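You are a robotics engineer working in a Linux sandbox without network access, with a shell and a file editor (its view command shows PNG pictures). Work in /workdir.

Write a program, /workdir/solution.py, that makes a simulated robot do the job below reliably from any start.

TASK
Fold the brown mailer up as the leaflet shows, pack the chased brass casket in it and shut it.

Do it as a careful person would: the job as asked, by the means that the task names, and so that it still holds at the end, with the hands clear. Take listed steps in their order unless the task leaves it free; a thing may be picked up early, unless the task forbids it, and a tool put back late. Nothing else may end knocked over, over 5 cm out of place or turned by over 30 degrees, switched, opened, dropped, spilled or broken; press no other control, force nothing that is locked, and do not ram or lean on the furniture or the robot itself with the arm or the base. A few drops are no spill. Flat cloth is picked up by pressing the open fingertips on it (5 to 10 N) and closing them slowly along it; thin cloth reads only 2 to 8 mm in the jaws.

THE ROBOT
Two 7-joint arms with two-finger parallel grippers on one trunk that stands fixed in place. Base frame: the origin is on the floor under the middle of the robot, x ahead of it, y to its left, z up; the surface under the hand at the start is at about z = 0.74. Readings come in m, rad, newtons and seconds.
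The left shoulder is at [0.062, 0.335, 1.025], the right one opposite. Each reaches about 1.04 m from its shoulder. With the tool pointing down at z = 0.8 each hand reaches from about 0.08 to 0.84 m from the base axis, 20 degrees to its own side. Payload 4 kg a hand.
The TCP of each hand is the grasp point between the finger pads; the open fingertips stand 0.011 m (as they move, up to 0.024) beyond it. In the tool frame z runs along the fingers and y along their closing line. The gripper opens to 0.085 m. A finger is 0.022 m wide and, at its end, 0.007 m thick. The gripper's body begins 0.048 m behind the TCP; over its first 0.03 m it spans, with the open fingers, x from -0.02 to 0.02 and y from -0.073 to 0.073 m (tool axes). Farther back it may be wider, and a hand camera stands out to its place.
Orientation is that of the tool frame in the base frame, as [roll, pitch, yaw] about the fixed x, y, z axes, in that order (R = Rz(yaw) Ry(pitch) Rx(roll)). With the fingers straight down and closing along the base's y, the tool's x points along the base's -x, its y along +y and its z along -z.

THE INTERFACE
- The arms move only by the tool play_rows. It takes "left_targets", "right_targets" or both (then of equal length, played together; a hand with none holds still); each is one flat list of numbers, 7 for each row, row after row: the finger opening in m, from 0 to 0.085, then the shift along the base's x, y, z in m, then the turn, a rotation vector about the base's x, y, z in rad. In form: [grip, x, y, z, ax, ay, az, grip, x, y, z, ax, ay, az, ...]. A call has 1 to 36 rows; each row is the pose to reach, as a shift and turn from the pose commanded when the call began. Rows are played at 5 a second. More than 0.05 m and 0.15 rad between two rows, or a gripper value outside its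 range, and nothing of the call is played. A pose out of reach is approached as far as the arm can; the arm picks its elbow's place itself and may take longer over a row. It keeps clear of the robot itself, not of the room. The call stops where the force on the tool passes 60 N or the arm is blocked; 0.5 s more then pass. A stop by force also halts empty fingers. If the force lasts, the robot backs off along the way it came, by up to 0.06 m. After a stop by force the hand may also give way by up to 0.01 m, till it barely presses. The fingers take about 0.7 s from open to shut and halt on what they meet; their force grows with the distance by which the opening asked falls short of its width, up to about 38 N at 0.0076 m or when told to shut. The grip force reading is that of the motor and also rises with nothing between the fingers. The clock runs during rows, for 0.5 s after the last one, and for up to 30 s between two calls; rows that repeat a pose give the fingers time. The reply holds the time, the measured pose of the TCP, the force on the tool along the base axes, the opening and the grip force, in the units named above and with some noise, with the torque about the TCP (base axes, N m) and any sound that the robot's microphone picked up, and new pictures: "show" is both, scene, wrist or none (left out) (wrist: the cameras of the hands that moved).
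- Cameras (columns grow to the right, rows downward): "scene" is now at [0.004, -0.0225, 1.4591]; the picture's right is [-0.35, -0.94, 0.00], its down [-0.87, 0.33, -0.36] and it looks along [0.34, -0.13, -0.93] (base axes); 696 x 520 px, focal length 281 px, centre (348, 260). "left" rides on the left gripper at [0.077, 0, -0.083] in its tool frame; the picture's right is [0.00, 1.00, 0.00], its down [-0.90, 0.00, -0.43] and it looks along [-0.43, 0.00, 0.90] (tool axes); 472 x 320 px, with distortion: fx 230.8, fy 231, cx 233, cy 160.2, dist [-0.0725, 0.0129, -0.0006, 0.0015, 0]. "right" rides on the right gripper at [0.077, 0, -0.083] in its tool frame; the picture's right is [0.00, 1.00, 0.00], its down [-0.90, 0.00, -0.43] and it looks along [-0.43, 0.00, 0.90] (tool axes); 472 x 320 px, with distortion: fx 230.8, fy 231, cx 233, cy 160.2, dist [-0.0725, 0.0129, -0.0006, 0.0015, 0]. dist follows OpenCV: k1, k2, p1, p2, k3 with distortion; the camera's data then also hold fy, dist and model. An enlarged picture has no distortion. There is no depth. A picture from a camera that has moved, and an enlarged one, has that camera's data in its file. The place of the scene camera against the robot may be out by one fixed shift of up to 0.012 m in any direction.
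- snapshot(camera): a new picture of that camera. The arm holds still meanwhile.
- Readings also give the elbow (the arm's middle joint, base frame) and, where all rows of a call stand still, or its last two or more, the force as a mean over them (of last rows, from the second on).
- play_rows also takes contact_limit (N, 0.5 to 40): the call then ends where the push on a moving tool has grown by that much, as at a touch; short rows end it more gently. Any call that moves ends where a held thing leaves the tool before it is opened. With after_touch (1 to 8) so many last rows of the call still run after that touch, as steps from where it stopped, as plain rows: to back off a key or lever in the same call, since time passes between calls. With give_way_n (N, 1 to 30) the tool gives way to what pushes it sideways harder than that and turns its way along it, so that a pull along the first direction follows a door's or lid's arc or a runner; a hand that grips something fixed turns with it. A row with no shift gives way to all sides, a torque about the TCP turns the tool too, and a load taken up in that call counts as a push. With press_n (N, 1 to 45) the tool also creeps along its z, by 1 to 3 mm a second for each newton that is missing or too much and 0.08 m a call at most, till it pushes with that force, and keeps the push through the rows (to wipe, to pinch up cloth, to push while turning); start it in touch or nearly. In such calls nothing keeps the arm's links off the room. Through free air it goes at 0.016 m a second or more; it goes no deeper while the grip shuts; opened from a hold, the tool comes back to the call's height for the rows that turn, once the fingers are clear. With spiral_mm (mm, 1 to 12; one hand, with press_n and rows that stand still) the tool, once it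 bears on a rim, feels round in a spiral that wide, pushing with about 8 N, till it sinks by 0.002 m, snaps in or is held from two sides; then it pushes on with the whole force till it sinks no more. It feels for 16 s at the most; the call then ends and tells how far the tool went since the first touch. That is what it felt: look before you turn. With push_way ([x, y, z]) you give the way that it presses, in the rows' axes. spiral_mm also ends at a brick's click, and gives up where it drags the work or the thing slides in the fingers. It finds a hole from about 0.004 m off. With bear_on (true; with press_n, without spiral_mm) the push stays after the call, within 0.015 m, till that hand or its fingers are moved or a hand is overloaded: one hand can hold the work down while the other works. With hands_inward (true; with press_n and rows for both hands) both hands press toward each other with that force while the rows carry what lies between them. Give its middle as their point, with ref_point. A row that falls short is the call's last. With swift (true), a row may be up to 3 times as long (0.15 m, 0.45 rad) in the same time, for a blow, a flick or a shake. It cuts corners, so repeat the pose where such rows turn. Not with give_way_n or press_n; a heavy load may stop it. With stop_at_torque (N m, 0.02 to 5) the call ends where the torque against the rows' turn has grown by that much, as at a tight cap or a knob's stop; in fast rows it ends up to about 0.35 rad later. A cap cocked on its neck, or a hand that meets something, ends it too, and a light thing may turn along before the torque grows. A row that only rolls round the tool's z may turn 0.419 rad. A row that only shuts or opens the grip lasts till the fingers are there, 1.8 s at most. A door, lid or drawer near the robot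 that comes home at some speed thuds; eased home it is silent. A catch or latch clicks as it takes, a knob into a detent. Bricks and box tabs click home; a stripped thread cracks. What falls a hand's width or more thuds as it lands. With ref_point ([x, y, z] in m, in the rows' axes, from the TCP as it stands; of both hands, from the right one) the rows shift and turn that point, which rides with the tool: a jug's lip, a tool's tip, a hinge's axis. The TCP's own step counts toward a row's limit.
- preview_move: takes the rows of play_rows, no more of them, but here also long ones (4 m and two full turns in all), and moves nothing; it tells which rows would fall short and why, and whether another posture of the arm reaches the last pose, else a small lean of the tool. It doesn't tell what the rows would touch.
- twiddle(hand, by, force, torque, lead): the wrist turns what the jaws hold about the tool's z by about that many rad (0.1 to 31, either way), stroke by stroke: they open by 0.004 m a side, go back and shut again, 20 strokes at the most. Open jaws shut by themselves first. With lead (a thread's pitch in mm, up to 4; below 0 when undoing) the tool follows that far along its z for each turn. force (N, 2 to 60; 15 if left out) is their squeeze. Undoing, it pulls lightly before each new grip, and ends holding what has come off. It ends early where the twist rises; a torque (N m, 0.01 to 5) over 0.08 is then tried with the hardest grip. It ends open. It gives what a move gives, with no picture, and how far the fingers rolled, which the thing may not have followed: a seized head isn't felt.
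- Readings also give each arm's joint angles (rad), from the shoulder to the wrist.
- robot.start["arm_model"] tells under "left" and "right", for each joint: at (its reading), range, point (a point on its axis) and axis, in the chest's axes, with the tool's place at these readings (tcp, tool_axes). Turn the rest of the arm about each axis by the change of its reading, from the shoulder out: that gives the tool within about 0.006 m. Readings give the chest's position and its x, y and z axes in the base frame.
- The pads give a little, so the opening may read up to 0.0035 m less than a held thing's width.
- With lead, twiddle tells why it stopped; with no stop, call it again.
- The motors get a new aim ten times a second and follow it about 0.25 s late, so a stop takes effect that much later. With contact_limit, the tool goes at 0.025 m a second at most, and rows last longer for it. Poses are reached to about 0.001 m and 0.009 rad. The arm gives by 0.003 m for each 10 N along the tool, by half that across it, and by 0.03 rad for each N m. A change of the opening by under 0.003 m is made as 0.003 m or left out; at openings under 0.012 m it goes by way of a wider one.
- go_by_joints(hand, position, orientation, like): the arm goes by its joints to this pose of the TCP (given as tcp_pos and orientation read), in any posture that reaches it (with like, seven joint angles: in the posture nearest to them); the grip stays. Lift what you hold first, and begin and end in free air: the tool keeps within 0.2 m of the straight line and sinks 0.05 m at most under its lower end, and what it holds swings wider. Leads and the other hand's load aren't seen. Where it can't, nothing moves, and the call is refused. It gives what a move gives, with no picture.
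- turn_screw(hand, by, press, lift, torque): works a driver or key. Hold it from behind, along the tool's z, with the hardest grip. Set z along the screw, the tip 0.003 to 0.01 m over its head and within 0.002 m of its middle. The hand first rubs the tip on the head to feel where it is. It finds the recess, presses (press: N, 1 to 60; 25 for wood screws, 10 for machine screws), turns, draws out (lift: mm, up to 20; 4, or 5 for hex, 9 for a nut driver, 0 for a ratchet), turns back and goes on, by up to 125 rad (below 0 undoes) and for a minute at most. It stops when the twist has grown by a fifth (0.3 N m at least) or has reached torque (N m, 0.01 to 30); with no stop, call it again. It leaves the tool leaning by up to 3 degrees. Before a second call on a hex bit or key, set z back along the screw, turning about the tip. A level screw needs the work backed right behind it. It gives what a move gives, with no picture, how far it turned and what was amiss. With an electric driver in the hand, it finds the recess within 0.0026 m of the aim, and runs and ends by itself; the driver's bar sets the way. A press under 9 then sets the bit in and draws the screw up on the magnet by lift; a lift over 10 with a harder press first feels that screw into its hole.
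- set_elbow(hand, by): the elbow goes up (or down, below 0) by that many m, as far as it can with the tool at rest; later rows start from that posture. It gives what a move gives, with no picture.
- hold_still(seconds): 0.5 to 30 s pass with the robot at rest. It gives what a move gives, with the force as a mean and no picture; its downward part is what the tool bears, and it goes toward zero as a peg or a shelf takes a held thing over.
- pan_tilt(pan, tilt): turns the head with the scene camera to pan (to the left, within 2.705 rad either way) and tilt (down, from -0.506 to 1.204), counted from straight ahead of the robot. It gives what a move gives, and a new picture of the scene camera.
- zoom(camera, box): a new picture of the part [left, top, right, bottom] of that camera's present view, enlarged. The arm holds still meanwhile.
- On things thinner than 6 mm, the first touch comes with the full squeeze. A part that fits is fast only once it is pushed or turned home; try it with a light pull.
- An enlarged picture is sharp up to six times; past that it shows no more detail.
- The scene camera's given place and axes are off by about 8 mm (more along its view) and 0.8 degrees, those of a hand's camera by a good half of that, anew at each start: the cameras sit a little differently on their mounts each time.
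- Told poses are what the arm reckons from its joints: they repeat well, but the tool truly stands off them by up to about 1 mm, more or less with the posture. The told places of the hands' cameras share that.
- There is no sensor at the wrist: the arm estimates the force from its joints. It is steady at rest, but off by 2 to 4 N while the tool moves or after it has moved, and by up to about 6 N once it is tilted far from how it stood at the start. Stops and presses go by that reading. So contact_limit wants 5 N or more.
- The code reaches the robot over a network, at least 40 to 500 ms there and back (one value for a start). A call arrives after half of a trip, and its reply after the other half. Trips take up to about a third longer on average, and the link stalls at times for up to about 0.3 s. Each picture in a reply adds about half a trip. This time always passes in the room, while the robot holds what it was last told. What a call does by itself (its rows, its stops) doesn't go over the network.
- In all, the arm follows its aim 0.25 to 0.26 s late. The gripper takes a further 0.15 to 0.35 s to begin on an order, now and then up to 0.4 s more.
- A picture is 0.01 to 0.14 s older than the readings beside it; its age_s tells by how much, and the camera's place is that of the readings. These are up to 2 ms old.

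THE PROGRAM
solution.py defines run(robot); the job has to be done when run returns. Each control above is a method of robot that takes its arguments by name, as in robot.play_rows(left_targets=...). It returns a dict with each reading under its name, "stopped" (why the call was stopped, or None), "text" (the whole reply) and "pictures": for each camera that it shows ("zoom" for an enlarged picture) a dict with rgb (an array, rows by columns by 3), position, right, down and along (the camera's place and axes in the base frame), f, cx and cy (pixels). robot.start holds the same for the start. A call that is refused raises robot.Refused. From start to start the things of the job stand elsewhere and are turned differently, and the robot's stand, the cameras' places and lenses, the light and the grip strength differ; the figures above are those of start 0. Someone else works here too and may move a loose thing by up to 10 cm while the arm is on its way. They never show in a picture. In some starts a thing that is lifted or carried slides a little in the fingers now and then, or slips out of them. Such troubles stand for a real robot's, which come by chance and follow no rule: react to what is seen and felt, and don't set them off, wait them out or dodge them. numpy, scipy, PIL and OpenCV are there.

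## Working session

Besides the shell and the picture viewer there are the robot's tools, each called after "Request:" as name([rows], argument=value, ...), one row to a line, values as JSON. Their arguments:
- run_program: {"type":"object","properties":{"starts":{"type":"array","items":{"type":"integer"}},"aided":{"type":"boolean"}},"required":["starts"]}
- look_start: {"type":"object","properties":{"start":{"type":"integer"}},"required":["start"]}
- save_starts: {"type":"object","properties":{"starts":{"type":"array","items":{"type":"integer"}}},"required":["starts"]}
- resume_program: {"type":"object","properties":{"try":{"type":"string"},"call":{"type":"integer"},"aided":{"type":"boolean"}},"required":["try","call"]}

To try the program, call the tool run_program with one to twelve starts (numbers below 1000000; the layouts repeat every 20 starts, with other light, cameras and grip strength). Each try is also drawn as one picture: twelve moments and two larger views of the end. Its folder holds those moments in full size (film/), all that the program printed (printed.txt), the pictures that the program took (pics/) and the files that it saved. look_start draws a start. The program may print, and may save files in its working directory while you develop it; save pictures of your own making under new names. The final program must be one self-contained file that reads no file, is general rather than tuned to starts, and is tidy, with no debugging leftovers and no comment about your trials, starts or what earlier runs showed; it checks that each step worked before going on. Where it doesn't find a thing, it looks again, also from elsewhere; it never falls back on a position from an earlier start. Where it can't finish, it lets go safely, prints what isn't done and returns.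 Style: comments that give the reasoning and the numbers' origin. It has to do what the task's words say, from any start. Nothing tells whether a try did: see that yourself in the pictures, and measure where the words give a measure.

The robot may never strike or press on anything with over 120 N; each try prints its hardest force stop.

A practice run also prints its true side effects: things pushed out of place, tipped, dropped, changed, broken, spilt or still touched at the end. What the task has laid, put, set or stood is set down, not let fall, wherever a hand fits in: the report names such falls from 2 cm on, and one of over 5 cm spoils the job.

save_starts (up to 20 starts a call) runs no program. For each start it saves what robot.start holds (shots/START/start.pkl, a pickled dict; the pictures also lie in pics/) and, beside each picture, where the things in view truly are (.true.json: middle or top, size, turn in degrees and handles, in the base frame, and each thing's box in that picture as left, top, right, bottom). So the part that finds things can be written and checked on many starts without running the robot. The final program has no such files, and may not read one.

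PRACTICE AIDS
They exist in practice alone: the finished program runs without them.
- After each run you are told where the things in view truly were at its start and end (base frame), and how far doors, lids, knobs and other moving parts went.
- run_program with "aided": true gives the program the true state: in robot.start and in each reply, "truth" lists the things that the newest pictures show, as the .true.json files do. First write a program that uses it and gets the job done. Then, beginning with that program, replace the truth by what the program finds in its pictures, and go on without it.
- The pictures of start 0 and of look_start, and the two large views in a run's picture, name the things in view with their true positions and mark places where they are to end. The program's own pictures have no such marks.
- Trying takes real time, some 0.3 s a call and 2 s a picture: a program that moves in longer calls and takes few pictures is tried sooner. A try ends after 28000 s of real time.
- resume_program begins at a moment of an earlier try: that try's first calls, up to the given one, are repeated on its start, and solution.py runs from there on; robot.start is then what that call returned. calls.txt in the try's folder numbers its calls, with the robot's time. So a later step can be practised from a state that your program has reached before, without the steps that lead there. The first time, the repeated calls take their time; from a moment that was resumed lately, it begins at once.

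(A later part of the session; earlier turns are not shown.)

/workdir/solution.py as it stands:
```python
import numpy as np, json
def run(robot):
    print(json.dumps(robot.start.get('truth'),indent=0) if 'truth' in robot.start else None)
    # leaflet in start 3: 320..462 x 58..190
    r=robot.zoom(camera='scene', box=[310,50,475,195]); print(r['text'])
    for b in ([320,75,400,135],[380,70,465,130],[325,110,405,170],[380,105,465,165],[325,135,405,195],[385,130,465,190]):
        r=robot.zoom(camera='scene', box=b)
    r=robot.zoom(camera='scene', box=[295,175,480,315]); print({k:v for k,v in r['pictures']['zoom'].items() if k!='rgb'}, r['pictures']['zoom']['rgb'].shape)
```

View /workdir/pics/leaf.png

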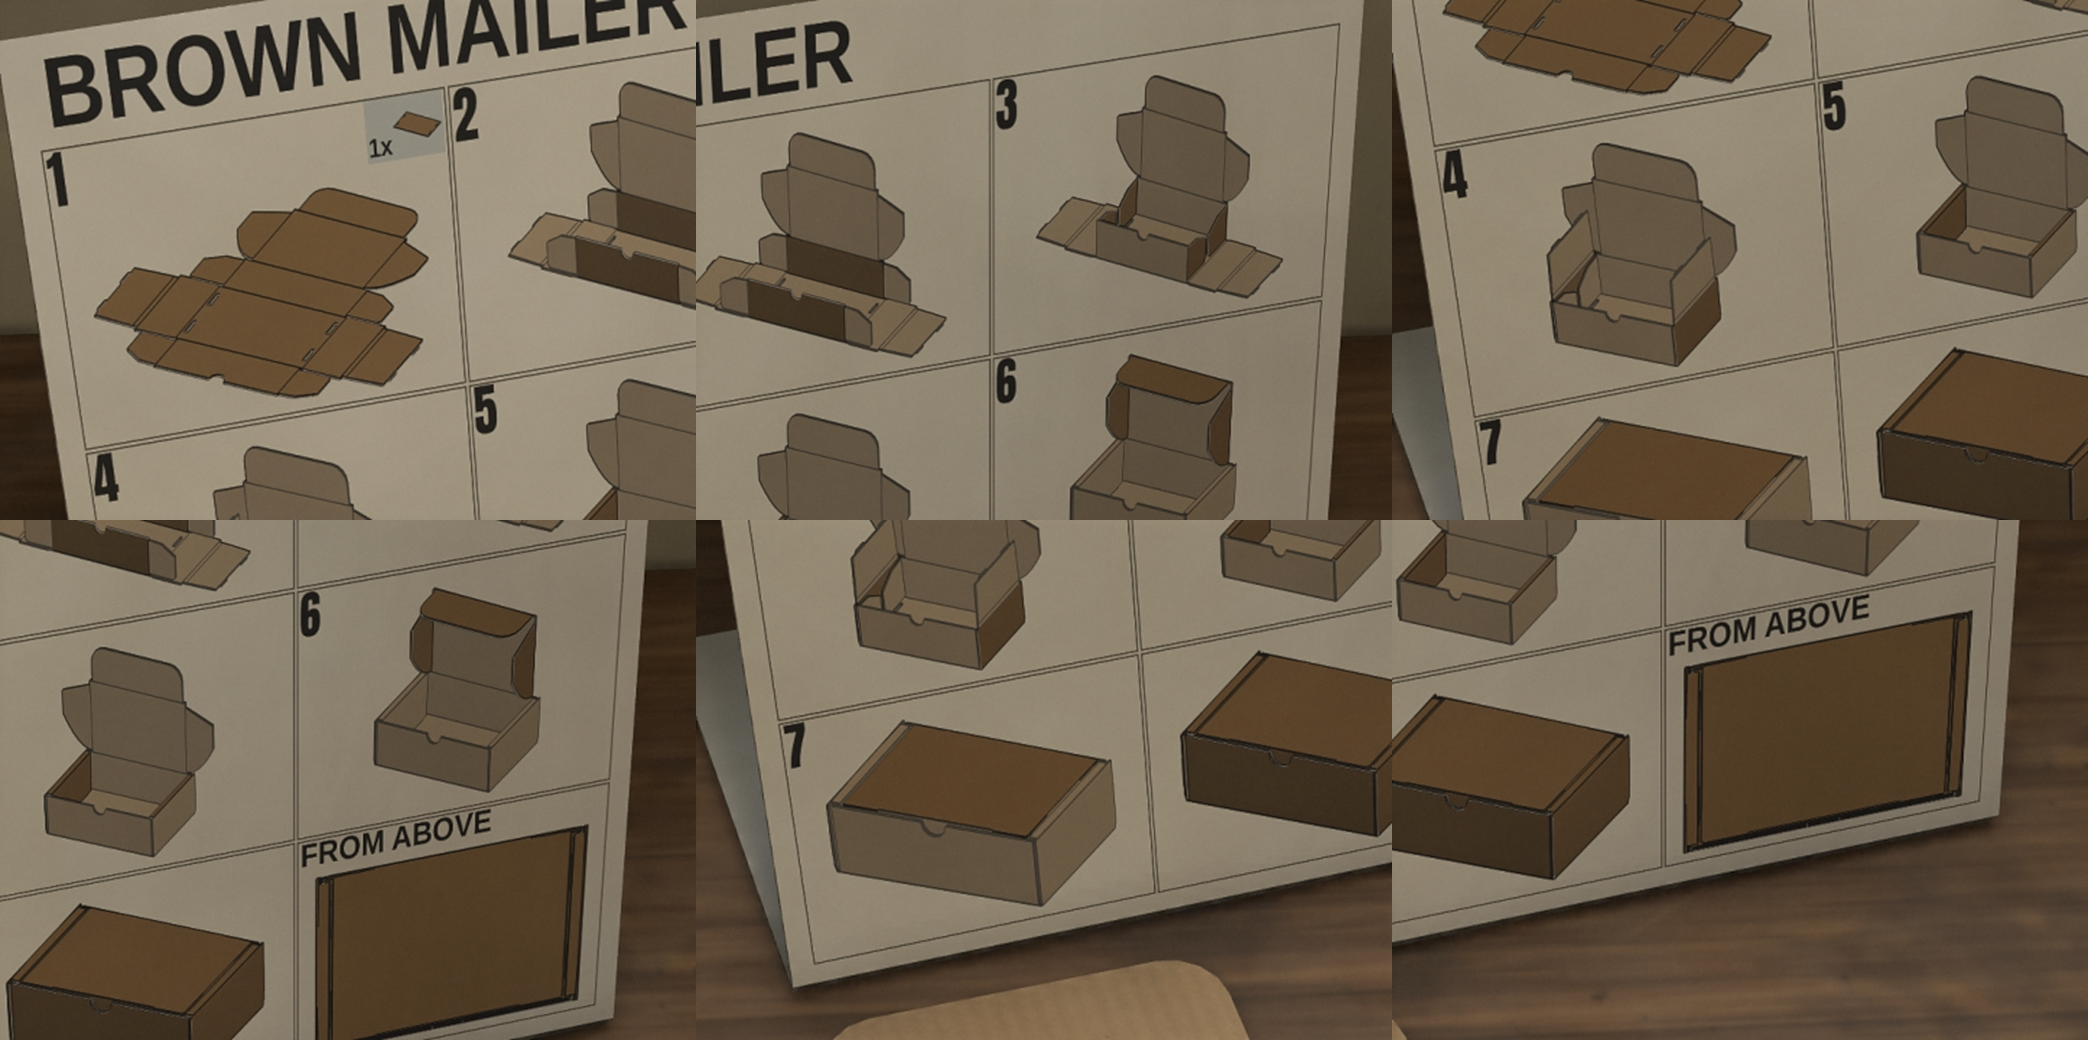

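```bash
mkdir -p /workdir/dev && cd /workdir && cat > dev/lib.py <<'EOF'
import numpy as np, json, pickle
from scipy.spatial.transform import Rotation as Rot
np.set_printoptions(precision=4, suppress=True, linewidth=200)
D = np.radians
def rv(v): return Rot.from_rotvec(v).as_matrix()
def rx(d): return rv([D(d),0,0])
def ry(d): return rv([0,D(d),0])
def rz(d): return rv([0,0,D(d)])
def rlog(R): return Rot.from_matrix(R).as_rotvec()
def unit(v): v=np.asarray(v,float); return v/np.linalg.norm(v)
def frame(z, x):
    z=unit(z); x=np.asarray(x,float); x=unit(x-z*(x@z)); return np.column_stack([x,np.cross(z,x),z])
class Bot:
    def __init__(s, robot):
        s.r=robot; s.last=robot.start; s.cmd={}; s.truth={}; s.n=0
        for h in ('left','right'):
            s.cmd[h]=[*s.meas(h), min(0.085,s.last[h+'_opening'])]
        s.take(robot.start)
    def take(s,r):
        for t in (r.get('truth') or []): s.truth[t['name'].replace('brown mailer ','')]=t
        s.newest=[t['name'].replace('brown mailer ','') for t in (r.get('truth') or [])]
        if 'left_tcp_pos' in r: s.last=r
        return r
    def meas(s,h):
        return np.array(s.last[h+'_tcp_pos']), Rot.from_euler('xyz',s.last[h+'_orientation']).as_matrix()
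    def call(s,name,**k):
        s.n+=1
        return s.take(getattr(s.r,name)(**k))
    def play(s, paths, **kw):
        """paths: hand -> list of (p,R,grip) absolute"""
        n=max(len(v) for v in paths.values())
        paths={h:v+[v[-1]]*(n-len(v)) for h,v in paths.items()}
        for i in range(0,n,36):
            a={}
            for h,v in paths.items():
                p0,R0,_=s.cmd[h]; rows=[]
                for p,R,g in v[i:i+36]:
                    rows+= [float(g),*map(float,p-p0),*map(float,rlog(R@R0.T))]
                a[h+'_targets']=rows
            r=s.call('play_rows',**a,**kw)
            for h,v in paths.items():
                s.cmd[h]=list(v[min(i+36,n)-1])
            if r['stopped'] or 'press_n' in kw:
                for h in paths:
                    s.cmd[h][:2]=s.meas(h)
            if r['stopped']:
                print('   STOP',s.n,r['stopped'])
                break
        return r
    def line(s,a,b,step=0.04,turn=0.14):
        n=max(1,int(np.ceil(max(np.linalg.norm(b[0]-a[0])/step,np.linalg.norm(rlog(b[1]@a[1].T))/turn))))
        w=rlog(b[1]@a[1].T)
        return [(a[0]+(b[0]-a[0])*t, rv(w*t)@a[1], a[2]+(b[2]-a[2])*t) for t in np.arange(1,n+1)/n]
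    def path(s,h,pts,step=0.04,turn=0.14):
        out=[]; a=s.cmd[h]
        for b in pts:
            out+=s.line(a,b,step,turn); a=b
        return out
    def go(s,step=0.04,turn=0.14,kw={},**hands):
        return s.play({h:s.path(h,v,step,turn) for h,v in hands.items()},**kw)
    def angles(s):
        return ' '.join(f"{short(n)}={s.truth[n]['now']:.0f}" for n in sorted(s.newest) if 'now' in s.truth[n])
def short(n): return ''.join(w[0] for w in n.split()).upper()
EOF
cat > dev/mk.sh <<'EOF'
#!/bin/bash
cd /workdir; cat dev/lib.py "$@" > solution.py
EOF
chmod +x dev/mk.sh
cat > dev/e1.py <<'EOF'
def run(robot):
    b=Bot(robot)
    m=b.truth['brown mailer']; c=np.array(m['centre']); B=rz(m['yaw'])
    # camera looking straight down: tool pitched by 25.4 deg
    def look(h,pt,height):
        R=rz(0)@ry(25.5)@frame([0,0,-1],[-1,0,0])
        cam=np.array([0.077,0,-0.083])
        p=np.array([pt[0],pt[1],0.74+height])-R@cam
        return (p,R,0.085)
    b.go(left=[(np.array([0.4,0.35,1.05]),frame([0,0,-1],[-1,0,0]),0.085)])
    for uv in ([0,0.0],[0.13,0.0],[-0.13,0],[0,0.16]):
        pt=c+B@np.array([*uv,0])
        r=b.go(right=[look('right',pt,0.25)])
        print(r['text'])
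        b.call('snapshot',camera='right')
        r=b.call('zoom',camera='right',box=[100,50,366,250])
        print(b.n, {k:v for k,v in r['pictures']['zoom'].items() if k!='rgb'})
    # view the left gripper from the right camera
    b.go(right=[(np.array([0.45,-0.2,1.0]),frame([0,0,-1],[-1,0,0]),0.085)])
    r=b.go(right=[(np.array([0.45,-0.1,1.0]),rx(90-25.5)@frame([0,0,-1],[0,1,0]),0.085)],left=[(np.array([0.45,0.25,1.0]),frame([0,0,-1],[-1,0,0]),0.085)])
    print(r['text'])
    b.call('snapshot',camera='right')
    b.call('snapshot',camera='scene')
EOF
dev/mk.sh dev/e1.py
```

```text
(no output)
```

Request:
run_program(starts=[16], aided=true)

```text
start 16: the program ran to its end; ended at 15 s after 17 calls; force stops 0; side effects: none; picture: runs/003_start16/film.png
truly, at the start (base frame, m): brown mailer middle [0.393, -0.098, 0.741], turned -89.0 degrees; chased brass casket middle [0.482, 0.241, 0.756], turned 25.0 degrees; brown mailer inside top [0.397, -0.098, 0.743], turned -89.0 degrees; brown mailer right lid wing middle [0.558, -0.199, 0.741], turned to 0.0 degrees (shut 90.0, open 0.0); brown mailer right back ear middle [0.475, -0.21, 0.741], turned to 0.0 degrees (shut 90.0, open 0.0); brown mailer back wall middle [0.475, -0.097, 0.741], turned to -0.0 degrees (shut 90.0, open 0.0); brown mailer lid middle [0.556, -0.096, 0.741], turned to -0.0 degrees (shut 90.0, open 0.0); brown mailer left inner wall middle [0.39, 0.087, 0.741], turned to 0.0 degrees (shut 90.0, open 0.0); brown mailer left back ear middle [0.472, 0.017, 0.741], turned to 0.0 degrees (shut 90.0, open 0.0); brown mailer right outer wall middle [0.394, -0.22, 0.741], turned to -0.0 degrees (shut 90.0, open 0.0); brown mailer left wall top middle [0.391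, 0.056, 0.741], turned to 0.0 degrees (shut 90.0, open 0.0); brown mailer right wall top middle [0.394, -0.252, 0.741], turned to 0.0 degrees (shut 90.0, open 0.0); brown mailer left lid wing middle [0.555, 0.007, 0.741], turned to 0.0 degrees (shut 90.0, open 0.0); brown mailer tuck flap middle [0.633, -0.095, 0.741], turned to -0.0 degrees (shut 90.0, open 0.0); brown mailer right inner wall middle [0.395, -0.283, 0.741], turned to 0.0 degrees (shut 90.0, open 0.0); brown mailer left outer wall middle [0.391, 0.024, 0.741], turned to -0.0 degrees (shut 90.0, open 0.0)
truly, at the end (base frame, m): brown mailer middle [0.393, -0.098, 0.741], turned -89.0 degrees; chased brass casket middle [0.482, 0.241, 0.756], turned 25.0 degrees; brown mailer inside top [0.397, -0.098, 0.743], turned -89.0 degrees; brown mailer back wall middle [0.475, -0.097, 0.741], turned to -0.0 degrees (shut 90.0, open 0.0); brown mailer lid middle [0.556, -0.096, 0.741], turned to -0.0 degrees (shut 90.0, open 0.0); brown mailer right back ear middle [0.475, -0.21, 0.741], turned to 0.0 degrees (shut 90.0, open 0.0); brown mailer left back ear middle [0.472, 0.017, 0.741], turned to 0.0 degrees (shut 90.0, open 0.0); brown mailer right outer wall middle [0.394, -0.22, 0.741], turned to -0.0 degrees (shut 90.0, open 0.0); brown mailer left outer wall middle [0.391, 0.024, 0.741], turned to -0.0 degrees (shut 90.0, open 0.0); brown mailer front wall middle [0.31, -0.099, 0.741], turned to -0.0 degrees (shut 90.0, open 0.0); brown mailer right lid wing middle [0.558, -0.199, 0.741], turned to 0.0 degrees (shut 90.0, open 0.0); brown mailer left lid wing middle [0.555, 0.007, 0.741], turned to 0.0 degrees (shut 90.0, open 0.0); brown mailer right wall top middle [0.394, -0.252, 0.741], turned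 to 0.0 degrees (shut 90.0, open 0.0); brown mailer left wall top middle [0.391, 0.056, 0.741], turned to 0.0 degrees (shut 90.0, open 0.0); brown mailer left inner wall middle [0.39, 0.087, 0.741], turned to 0.0 degrees (shut 90.0, open 0.0); brown mailer right front ear middle [0.313, -0.212, 0.741], turned to -0.0 degrees (shut 90.0, open 0.0)
truly, parts that move: brown mailer right lid wing turns from 90 (shut) to 0 (open) degrees: 0 at the start, 0 to 0 on the way, 0 at the end; brown mailer right back ear turns from 90 (shut) to 0 (open) degrees: 0 at the start, 0 to 0 on the way, 0 at the end; brown mailer back wall turns from 90 (shut) to 0 (open) degrees: -0 at the start, -0 to -0 on the way, -0 at the end; brown mailer lid turns from 90 (shut) to 0 (open) degrees: -0 at the start, -0 to -0 on the way, -0 at the end; brown mailer left inner wall turns from 90 (shut) to 0 (open) degrees: 0 at the start, 0 to 0 on the way, 0 at the end; brown mailer left back ear turns from 90 (shut) to 0 (open) degrees: 0 at the start, 0 to 0 on the way, 0 at the end; brown mailer right outer wall turns from 90 (shut) to 0 (open) degrees: -0 at the start, -0 to -0 on the way, -0 at the end; brown mailer left wall top turns from 90 (shut) to 0 (open) degrees: 0 at the start, 0 to 0 on the way, 0 at the end
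52
right_grasp_force: 0.1
right_joint angles: [0.347, 0.997, -0.679, 1.075, 0.232, 1.518, 2.239]
right_elbow: [0.392, -0.217, 1.2569]
right joints allow a turn about the tool's z of: [5.934, -1.222]
chest position: [-0.0002, -0.0001, 1.0248]
chest axes: [[1.0, 0.0001, 0.0], [-0.0001, 1.0, 0.0001], [0.0, -0.0001, 1.0]]
head pan, tilt: [0.115, 1.138]
10 {'position': array([0.39  , 0.0328, 0.9897]), 'right': array([-0.002 ,  1.    , -0.0025]), 'down': array([1.    , 0.002 , 0.0021]), 'along': array([ 0.0021, -0.0025, -1.    ]), 'f': 354.2, 'cx': 236.7, 'cy': 175.9, 'age_s': 0.021}
time_s: 9.0
left_tcp_pos: [0.4001, 0.3494, 1.0498]
left_orientation: [3.142, 0.001, -3.14]
left_force: [1.7, 0.4, 0.7]
left_moment: [0.02, 0.24, 0.1]
left_opening: 0.0852
left_grasp_force: 0.1
left_joint angles: [-0.808, 0.161, -0.862, 1.733, 0.127, 1.306, 3.058]
left_elbow: [0.0981, 0.3799, 1.4411]
right_tcp_pos: [0.5864, -0.0957, 0.8813]
right_orientation: [3.14, -0.449, -3.14]
right_force: [0.0, 0.7, 0.5]
right_moment: [-0.11, -0.05, 0.09]
right_opening: 0.0852
right_grasp_force: 0.1
right_joint angles: [0.225, 1.223, -0.606, 0.469, 0.347, 1.918, 2.621]
right_elbow: [0.4458, -0.248, 1.171]
right joints allow a turn about the tool's z of: [5.934, -0.524]
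chest position: [-0.0002, -0.0001, 1.0248]
chest axes: [[1.0, 0.0, 0.0], [0.0, 1.0, 0.0], [0.0, 0.0, 1.0]]
head pan, tilt: [0.115, 1.138]
13 {'position': array([ 0.5536, -0.0955,  0.9898]), 'right': array([-0.0004,  1.    , -0.0003]), 'down': array([ 1.    ,  0.0004, -0.0031]), 'along': array([-0.0031, -0.0004, -1.    ]), 'f': 354.2, 'cx': 236.7, 'cy': 175.9, 'age_s': 0.046}
time_s: 14.7
left_tcp_pos: [0.4497, 0.2496, 1.0]
left_orientation: [3.142, 0.0, -3.14]
left_force: [0.7, 1.7, -0.6]
left_moment: [-0.22, 0.12, 0.11]
left_opening: 0.0852
left_grasp_force: 0.1
left_joint angles: [-0.419, 0.377, -0.853, 1.689, 0.302, 1.213, 2.634]
left_elbow: [0.195, 0.3979, 1.4179]
right_tcp_pos: [0.4498, -0.1001, 0.9997]
right_orientation: [-3.131, -1.122, 1.562]
right_force: [-2.1, -2.6, -1.3]
right_moment: [0.42, -0.26, -0.23]
right_opening: 0.0852
right_grasp_force: 0.1
right_joint angles: [-0.681, 0.689, -0.817, 1.977, -0.892, 0.874, 2.232]
right_elbow: [0.2609, -0.502, 1.352]
left joints allow a turn about the tool's z of: [1.222, -6.109]
right joints allow a turn about the tool's z of: [5.585, -2.793]
chest position: [-0.0002, -0.0001, 1.0248]
chest axes: [[1.0, 0.0, 0.0], [0.0, 1.0, 0.0], [0.0, 0.0, 1.0]]
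head pan, tilt: [0.115, 1.138]
```

```bash
cd /workdir; ls runs/*/pics | tail -30
```

```text
008_zoom.json
008_zoom.png

runs/003_start16/pics:
000_left.json
000_left.png
000_right.json
000_right.png
000_scene.json
000_scene.png
003_right.json
003_right.png
004_zoom.json
004_zoom.png
006_right.json
006_right.png
008_zoom.json
008_zoom.png
010_right.json
010_right.png
011_zoom.json
011_zoom.png
013_right.json
013_right.png
014_zoom.json
014_zoom.png
018_right.json
018_right.png
019_scene.json
019_scene.png
```

```bash
cd /workdir && cat > dev/tools.py <<'EOF'
import numpy as np, cv2, json, glob, sys, os
from PIL import Image
def load(path):
    j=json.load(open(path.replace('.png','.json')))
    j={k:(np.array(v) if isinstance(v,list) else v) for k,v in j.items()}
    j['rgb']=np.array(Image.open(path).convert('RGB')); return j
def project(c,P):
    d=P-c['position']; z=d@c['along']; x=d@c['right']/z; y=d@c['down']/z
    if 'dist' in c:
        k1,k2,p1,p2,k3=c['dist']; r2=x*x+y*y; k=1+k1*r2+k2*r2**2+k3*r2**3
        x,y=x*k+2*p1*x*y+p2*(r2+2*x*x), y*k+p1*(r2+2*y*y)+2*p2*x*y
    return np.stack([c['cx']+c['f']*x, c['cy']+c.get('fy',c['f'])*y],-1)
def ortho(c,centre,yaw,ur,vr,res,z=0.743):
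    u=np.arange(ur[0],ur[1],res); v=np.arange(vr[1],vr[0],-res); U,V=np.meshgrid(u,v); a=np.radians(yaw)
    P=np.stack([centre[0]+U*np.cos(a)-V*np.sin(a),centre[1]+U*np.sin(a)+V*np.cos(a),U*0+z],-1)
    m=project(c,P).astype(np.float32)
    return cv2.remap(c['rgb'],m[...,0],m[...,1],cv2.INTER_CUBIC)
def montage(paths,out,cols=3,scale=1.0,label=True):
    ims=[np.array(Image.open(p).convert('RGB')) for p in paths]
    W=int(max(i.shape[1] for i in ims)*scale); H=int(max(i.shape[0] for i in ims)*scale)
    rows=(len(ims)+cols-1)//cols; M=np.zeros((rows*H,cols*W,3),np.uint8)
    for k,(p,i) in enumerate(zip(paths,ims)):
        i=cv2.resize(i,None,fx=scale,fy=scale,interpolation=cv2.INTER_AREA)[:H,:W].copy()
        if label: cv2.putText(i,os.path.basename(p)[:-4],(4,14),0,0.5,(255,255,0),1)
        M[k//cols*H:k//cols*H+i.shape[0],k%cols*W:k%cols*W+i.shape[1]]=i
    Image.fromarray(M).save(out)
if __name__=='__main__':
    # tools.py RUN glob cols scale [first last]
    run=sorted(glob.glob(f'/workdir/runs/{sys.argv[1]}*'))[-1] if sys.argv[1]!='last' else sorted(glob.glob('/workdir/runs/*'),key=lambda p:int(os.path.basename(p).split('_')[0]))[-1]
    ps=sorted(glob.glob(f'{run}/pics/{sys.argv[2]}.png'))
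    ps=[p for p in ps if not os.path.basename(p).startswith('000')]
    if len(sys.argv)>5: ps=ps[int(sys.argv[5]):(int(sys.argv[6]) if len(sys.argv)>6 else None)]
    montage(ps,'/workdir/pics/m.png',int(sys.argv[3]),float(sys.argv[4])); print(run,len(ps))
EOF
cat > dev/t1.py <<'EOF'
from tools import *
R='/workdir/runs/003_start16/pics/'
out=[]
for n,ur,vr in (('008_zoom',(0.06,0.23),(-0.125,0.125)),('014_zoom',(-0.14,0.14),(0.09,0.28))):
  for c in (load(R+n+'.png'),load(R+{'008_zoom':'006','014_zoom':'013'}[n]+'_right.png'))[1:]:
    res=0.00025
    im=ortho(c,[0.393,-0.098],-89,ur,vr,res)
    for u in np.arange(-0.3,0.3,0.01):
        x=int(round((u-ur[0])/res)); 
        for v in np.arange(-0.3,0.3,0.01):
            y=int(round((vr[1]-v)/res)); cv2.circle(im,(x,y),1,(0,0,255),-1)
        if round(u*100)%2==0:
            cv2.putText(im,f'{u*1000:.0f}',(x-10,12),0,0.4,(255,255,0)); cv2.putText(im,f'{u*1000:.0f}',(0,int((vr[1]-u)/res)+4),0,0.4,(255,255,0))
    out.append(im)
H=max(i.shape[0] for i in out)
Image.fromarray(np.hstack([np.pad(i,((0,H-i.shape[0]),(0,0),(0,0))) for i in out])).save('/workdir/pics/o.png')
EOF
cd dev; python3 t1.py; python3 tools.py 003 '01[89]*' 2 1.3
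```

```text
/workdir/runs/003_start16 2
```

View /workdir/pics/o.png

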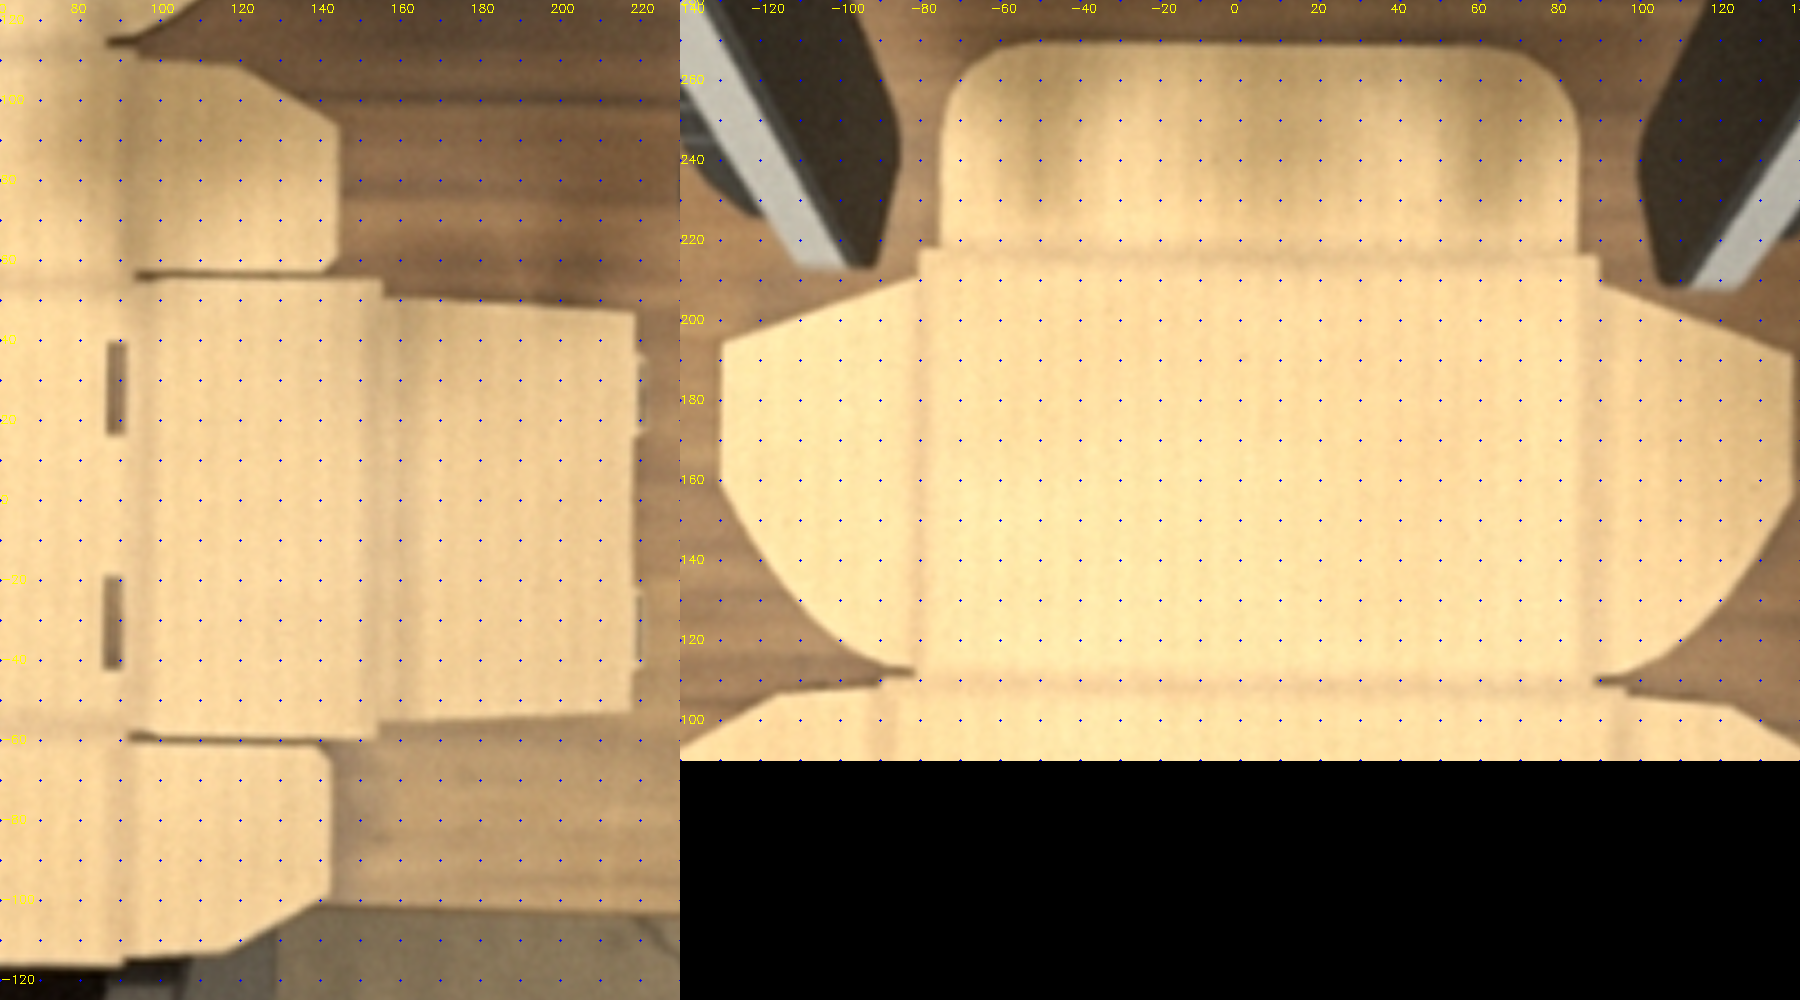

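View /workdir/pics/m.png

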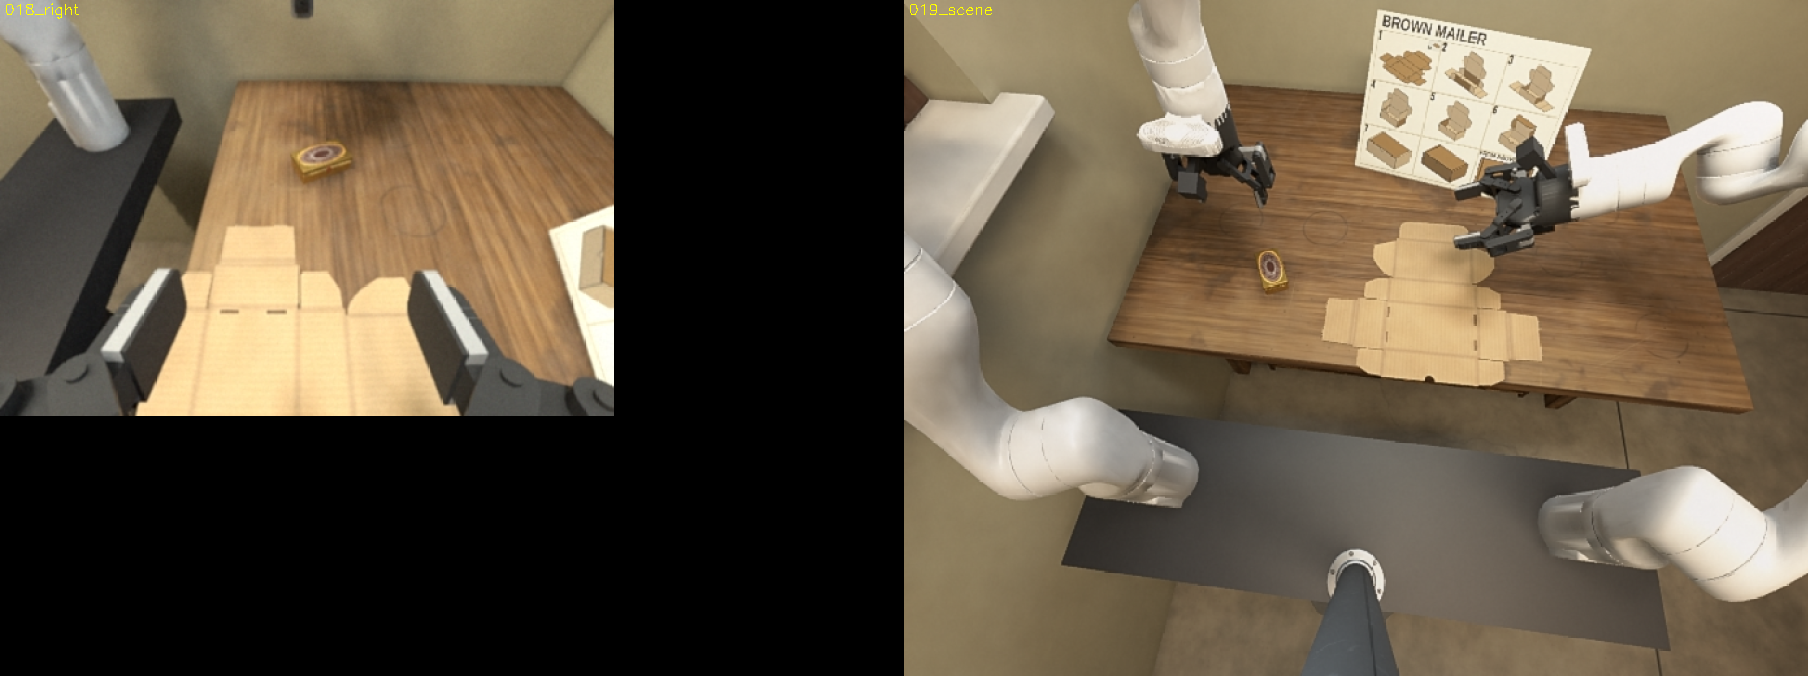

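```bash
cd /workdir && cat >> dev/lib.py <<'EOF'
def log(*a):
    with open('log.txt','a') as f: print(*a,file=f)
def rd(b,h):
    r=b.last; return f"{h[0]} p{np.array(r[h+'_tcp_pos'])} F{np.array(r[h+'_force'])} o{r[h+'_opening']}"
def look(b,tag,centre=None,half=0.2,cam='scene'):
    c=b.r.start['pictures']['scene']
    d=np.array(centre if centre is not None else b.truth['brown mailer']['centre'])+[0,0,0.03]-c['position']; z=d@c['along']
    x=c['cx']+c['f']*(d@c['right'])/z; y=c['cy']+c['f']*(d@c['down'])/z; w=c['f']*half/z
    r=b.call('zoom',camera='scene',box=[int(x-w),int(y-w*.75),int(x+w),int(y+w*.75)])
    m=b.truth.get('brown mailer',{})
    log(b.n,tag,b.angles(),m.get('centre'),m.get('yaw'),m.get('tilt'))
    return r
EOF
sed -i "s/print('   STOP'/log('   STOP'/" dev/lib.py
cat > dev/e2.py <<'EOF'
def run(robot):
    b=Bot(robot)
    m=b.truth['brown mailer']; c=np.array([*m['centre'][:2],0.74]); B=rz(m['yaw'])
    W=lambda u,v,w: c+B@np.array([u,v,w])/1000
    def P(u,v,w,R,g=0.0,tip=0.024): 
        R=B@R; return (W(u,v,w)-R@[0,0,tip],R,g)
    V=frame([0,0,-1],[0,-1,0])      # camera to the front
    # table touch at several openings
    for g in (0.085,0.05,0.02,0.0):
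        b.go(right=[P(230,100,25,V,g)]); b.go(right=[P(230,100,25,V,g)])
        r=b.go(right=[P(230,100,-18,V,g)],step=0.002,kw=dict(contact_limit=6))
        log('touch',g,rd(b,'right'))
        b.go(right=[P(230,100,25,V,g)])
    log(r['text'])
    RL=ry(-25)@frame([0,0,-1],[-1,0,0])
    b.go(left=[P(0,0,60,RL)])
    b.go(left=[P(0,0,12,RL)])
    r=b.go(left=[P(0,0,-5,RL)],step=0.002,kw=dict(contact_limit=6)); log(rd(b,'left'))
    p,R,g=b.cmd['left']
    b.go(left=[(p-[0,0,0.003],R,g)]); log(rd(b,'left'))
    look(b,'held')
    RR=frame([0,0,-1],[1,0,0])
    b.go(right=[P(165,-80,25,RR)]); b.go(right=[P(165,-80,6,RR)])
    r=b.go(right=[P(165,-80,-5,RR)],step=0.001,kw=dict(contact_limit=6)); log(rd(b,'right'))
    p,R,g=b.cmd['right']; p=p+[0,0,0.001]
    b.go(right=[(p,R,g)]); log(rd(b,'right'))
    r=b.go(right=[(p+B@[-0.022,0,0],R,g)],step=0.001,kw=dict(contact_limit=6)); log(rd(b,'right'))
    look(b,'touch')
    p0,R,g=b.cmd['right']; log('uv',B.T@(p0-c))
    L=0.05
    prev=0
    for a in (5,10,20,30,45):
        pts=[(p0+B@[-L*(1-np.cos(D(t))),0,L*np.sin(D(t))],R,g) for t in np.linspace(prev,a,6)[1:]]
        b.play({'right':pts}); prev=a
        log(rd(b,'right'),rd(b,'left')); look(b,f'arc {a}')
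    p,R,g=b.cmd['right']
    b.go(right=[(p+B@[0.03,0,0],R,g)]); look(b,'released')
    b.call('hold_still',seconds=3); look(b,'later')
EOF
dev/mk.sh dev/e2.py
```

```text
(no output)
```

Request:
run_program(starts=[18], aided=true)

```text
start 18: the program ran to its end; ended at 64 s after 41 calls; force stops 0; side effects: none; picture: runs/004_start18/film.png
truly, at the start (base frame, m): brown mailer middle [0.434, -0.125, 0.741], turned -94.0 degrees; chased brass casket middle [0.466, 0.178, 0.756], turned 32.0 degrees; brown mailer inside top [0.438, -0.126, 0.743], turned -94.0 degrees; brown mailer right back ear middle [0.507, -0.244, 0.741], turned to 0.0 degrees (shut 90.0, open 0.0); brown mailer right outer wall middle [0.426, -0.247, 0.741], turned to -0.0 degrees (shut 90.0, open 0.0); brown mailer right wall top middle [0.424, -0.279, 0.741], turned to 0.0 degrees (shut 90.0, open 0.0); brown mailer right inner wall middle [0.422, -0.31, 0.741], turned to 0.0 degrees (shut 90.0, open 0.0); brown mailer right lid wing middle [0.591, -0.239, 0.741], turned to 0.0 degrees (shut 90.0, open 0.0); brown mailer back wall middle [0.517, -0.131, 0.741], turned to -0.0 degrees (shut 90.0, open 0.0); brown mailer right front ear middle [0.346, -0.233, 0.741], turned to -0.0 degrees (shut 90.0, open 0.0); brown mailer left inner wall middle [0.447, 0.059, 0.741], turned to 0.0 degrees (shut 90.0, open 0.0); brown mailer lid middle [0.597, -0.137, 0.741], turned to -0.0 degrees (shut 90.0, open 0.0); brown mailer left wall top middle [0.445, 0.028, 0.741], turned to 0.0 degrees (shut 90.0, open 0.0); brown mailer front wall middle [0.352, -0.12, 0.741], turned to 0.0 degrees (shut 90.0, open 0.0); brown mailer left back ear middle [0.523, -0.018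, 0.741], turned to 0.0 degrees (shut 90.0, open 0.0); brown mailer left outer wall middle [0.443, -0.004, 0.741], turned to -0.0 degrees (shut 90.0, open 0.0)
truly, at the end (base frame, m): brown mailer middle [0.436, -0.119, 0.742], turned -95.0 degrees; chased brass casket middle [0.466, 0.178, 0.756], turned 32.0 degrees; brown mailer inside top [0.44, -0.12, 0.743], turned -95.0 degrees; brown mailer right front ear middle [0.345, -0.225, 0.742], turned to 0.0 degrees (shut 90.0, open 0.0); brown mailer right wall top middle [0.422, -0.272, 0.742], turned to -0.0 degrees (shut 90.0, open 0.0); brown mailer front wall middle [0.354, -0.112, 0.742], turned to 0.0 degrees (shut 90.0, open 0.0); brown mailer right inner wall middle [0.419, -0.304, 0.742], turned to -0.0 degrees (shut 90.0, open 0.0); brown mailer back wall middle [0.518, -0.127, 0.742], turned to -0.0 degrees (shut 90.0, open 0.0); brown mailer right outer wall middle [0.425, -0.241, 0.742], turned to 0.0 degrees (shut 90.0, open 0.0); brown mailer left outer wall middle [0.447, 0.002, 0.742], turned to 0.0 degrees (shut 90.0, open 0.0); brown mailer left front ear middle [0.366, 0.001, 0.742], turned to 0.0 degrees (shut 90.0, open 0.0); brown mailer left back ear middle [0.527, -0.014, 0.742], turned to 0.0 degrees (shut 90.0, open 0.0); brown mailer right back ear middle [0.506, -0.24, 0.742], turned to 0.0 degrees (shut 90.0, open 0.0); brown mailer left wall top middle [0.45, 0.034, 0.742], turned to -0.0 degrees (shut 90.0, open 0.0); brown mailer lid middle [0.599, -0.134, 0.741], turned to 0.0 degrees (shut 90.0, open 0.0); brown mailer left inner wall middle [0.453, 0.065, 0.742], turned to -0.0 degrees (shut 90.0, open 0.0)
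truly, parts that move: brown mailer right back ear turns from 90 (shut) to 0 (open) degrees: 0 at the start, 0 to 0 on the way, 0 at the end; brown mailer right outer wall turns from 90 (shut) to 0 (open) degrees: -0 at the start, -0 to -0 on the way, 0 at the end; brown mailer right wall top turns from 90 (shut) to 0 (open) degrees: 0 at the start, 0 to 0 on the way, -0 at the end; brown mailer right inner wall turns from 90 (shut) to 0 (open) degrees: 0 at the start, 0 to 0 on the way, -0 at the end; brown mailer right lid wing turns from 90 (shut) to 0 (open) degrees: 0 at the start, 0 to 0 on the way, 0 at the end; brown mailer back wall turns from 90 (shut) to 0 (open) degrees: -0 at the start, -0 to -0 on the way, -0 at the end; brown mailer right front ear turns from 90 (shut) to 0 (open) degrees: -0 at the start, -0 to -0 on the way, 0 at the end; brown mailer left inner wall turns from 90 (shut) to 0 (open) degrees: 0 at the start, 0 to 0 on the way, -0 at the end
```

```bash
cd /workdir; cat runs/004*/log.txt || ls runs/004*; cd dev; python3 tools.py last '*zoom' 3 0.8
```

```text
   STOP 3 stopped in row 22 (right hand): the force on the tool changed by as much as was asked; the commanded pose now lies on the row's line, as far along as the tool got
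touch 0.085 r p[ 0.5169 -0.3615  0.7513] F[1.3 0.3 0.7] o0.0852
   STOP 7 stopped in row 17 (right hand): the force on the tool changed by as much as was asked; the commanded pose now lies on the row's line, as far along as the tool got
touch 0.05 r p[ 0.5185 -0.3618  0.7613] F[ 0.1 -1.   0.2] o0.0503
   STOP 11 stopped in row 15 (right hand): the force on the tool changed by as much as was asked; the commanded pose now lies on the row's line, as far along as the tool got
touch 0.02 r p[ 0.5177 -0.3615  0.7644] F[0.2 0.4 0.4] o0.0204
   STOP 15 stopped in row 15 (right hand): the force on the tool changed by as much as was asked; the commanded pose now lies on the row's line, as far along as the tool got
touch 0.0 r p[ 0.5177 -0.3608  0.7644] F[-0.5  1.7  0. ] o0.0
time_s: 27.9
left_tcp_pos: [0.5185, 0.1626, 1.0079]
left_orientation: [-3.142, -0.002, -3.139]
left_force: [-1.2, -0.4, -0.8]
left_moment: [-0.05, -0.23, 0.02]
left_opening: 0.0852
left_grasp_force: 0.1
left_joint angles: [-0.005, 0.525, -0.586, 1.372, 0.29, 1.33, 2.553]
left_elbow: [0.2679, 0.337, 1.3909]
right_tcp_pos: [0.5177, -0.3608, 0.7644]
right_orientation: [3.142, 0.0, 3.072]
right_force: [-0.5, 1.7, 0.0]
right_moment: [-0.25, -0.04, 0.06]
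right_opening: 0.0
right_grasp_force: 28.1
right_joint angles: [-0.525, 0.894, -0.731, 1.792, 0.82, 0.791, 2.438]
right_elbow: [0.338, -0.499, 1.292]
right joints allow a turn about the tool's z of: [6.283, -0.873]
chest position: [-0.0, 0.0001, 1.0248]
chest axes: [[1.0, 0.0, 0.0], [0.0, 1.0, 0.0], [0.0, 0.0, 1.0]]
head pan, tilt: [-0.084, 1.038]
stopped in row 15 (right hand): the force on the tool changed by as much as was asked; the commanded pose now lies on the row's line, as far along as the tool got
l p[ 0.4325 -0.1145  0.8046] F[-0.8 -0.9  0.8] o0.0
l p[ 0.4325 -0.1145  0.802 ] F[-0.1  0.1  0.1] o0.0
21 held BW=-0 FW=0 LBE=0 LFE=-0 LOW=-0 LWT=0 L=-0 RBE=0 RFE=-0 RIW=0 RLW=0 ROW=-0 RWT=0 [0.434, -0.125, 0.741] -94.0 0
   STOP 24 stopped in row 10 (right hand): the force on the tool changed by as much as was asked; the commanded pose now lies on the row's line, as far along as the tool got
r p[ 0.3429 -0.284   0.764 ] F[-0.1  2.  -0.6] o0.0
r p[ 0.3427 -0.2844  0.765 ] F[ 0.   1.4 -0.8] o0.0
r p[ 0.3444 -0.262   0.7653] F[ 0.3  0.  -0.6] o0.0
27 touch BW=-0 FW=0 LBE=0 LFE=0 LIW=-0 LOW=0 LWT=-0 L=0 RBE=0 RFE=-0 RIW=-0 ROW=0 RWT=-0 [0.436, -0.119, 0.742] -95.0 0
uv [ 0.143  -0.0798  0.025 ]
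r p[ 0.3441 -0.2619  0.7696] F[ 0.7  0.2 -0.7] o0.0 l p[ 0.4324 -0.1145  0.802 ] F[-0.3  0.4 -0.1] o0.0
29 arc 5 BW=-0 FW=0 LBE=0 LFE=0 LIW=-0 LOW=0 LWT=-0 L=0 RBE=0 RFE=0 RIW=-0 ROW=0 RWT=-0 [0.436, -0.119, 0.742] -95.0 0
r p[ 0.3438 -0.262   0.7734] F[ 1.   0.4 -0.9] o0.0 l p[ 0.4324 -0.1145  0.802 ] F[-0.2  0.4 -0.2] o0.0
31 arc 10 BW=-0 FW=0 LBE=0 LFE=0 LIW=-0 LOW=0 LWT=-0 L=0 RBE=0 RFE=0 RIW=-0 ROW=0 RWT=-0 [0.436, -0.119, 0.742] -95.0 0
r p[ 0.3441 -0.2595  0.7819] F[ 0.6  0.9 -0.9] o0.0 l p[ 0.4324 -0.1145  0.802 ] F[-0.2  0.4 -0.1] o0.0
33 arc 20 BW=-0 FW=0 LBE=0 LFE=0 LIW=-0 LOW=0 LWT=-0 L=0 RBE=0 RFE=0 RIW=-0 ROW=0 RWT=-0 [0.436, -0.119, 0.742] -95.0 0
r p[ 0.3444 -0.2552  0.7899] F[ 1.2  0.9 -1.1] o0.0 l p[ 0.4323 -0.1145  0.802 ] F[-0.3  0.4 -0.1] o0.0
35 arc 30 BW=-0 FW=0 LBE=0 LFE=0 LIW=-0 LOW=0 LWT=-0 L=0 RBE=0 RFE=0 RIW=-0 ROW=0 RWT=-0 [0.436, -0.119, 0.742] -95.0 0
r p[ 0.3453 -0.2474  0.8011] F[ 0.3  1.6 -0.2] o0.0 l p[ 0.4324 -0.1146  0.802 ] F[-0.3  0.4 -0.1] o0.0
37 arc 45 BW=-0 FW=0 LBE=0 LFE=0 LIW=-0 LOW=0 LWT=-0 L=0 RBE=0 RFE=0 RIW=-0 ROW=0 RWT=-0 [0.436, -0.119, 0.742] -95.0 0
39 released BW=-0 FW=0 LBE=0 LFE=0 LIW=-0 LOW=0 LWT=-0 L=0 RBE=0 RFE=0 RIW=-0 ROW=0 RWT=-0 [0.436, -0.119, 0.742] -95.0 0
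41 later BW=-0 FW=0 LBE=0 LFE=0 LIW=-0 LOW=0 LWT=-0 L=0 RBE=0 RFE=0 RIW=-0 ROW=0 RWT=-0 [0.436, -0.119, 0.742] -95.0 0
/workdir/runs/004_start18 9
```

```bash
cd /workdir; sed -n 14,24p runs/004*/calls.txt; ls runs/004*/pics | tr '\n' ' '
```

```text
14 24.2 s play_rows
15 27.9 s play_rows
16 28.7 s play_rows
17 34.2 s play_rows
18 35.0 s play_rows
19 37.4 s play_rows
20 38.2 s play_rows
21 38.3 s zoom
22 41.3 s play_rows
23 42.1 s play_rows
24 44.7 s play_rows
000_left.json 000_left.png 000_right.json 000_right.png 000_scene.json 000_scene.png 026_zoom.json 026_zoom.png 034_zoom.json 034_zoom.png 036_zoom.json 036_zoom.png 038_zoom.json 038_zoom.png 041_zoom.json 041_zoom.png 043_zoom.json 043_zoom.png 045_zoom.json 045_zoom.png 047_zoom.json 047_zoom.png 050_zoom.json 050_zoom.png 
```

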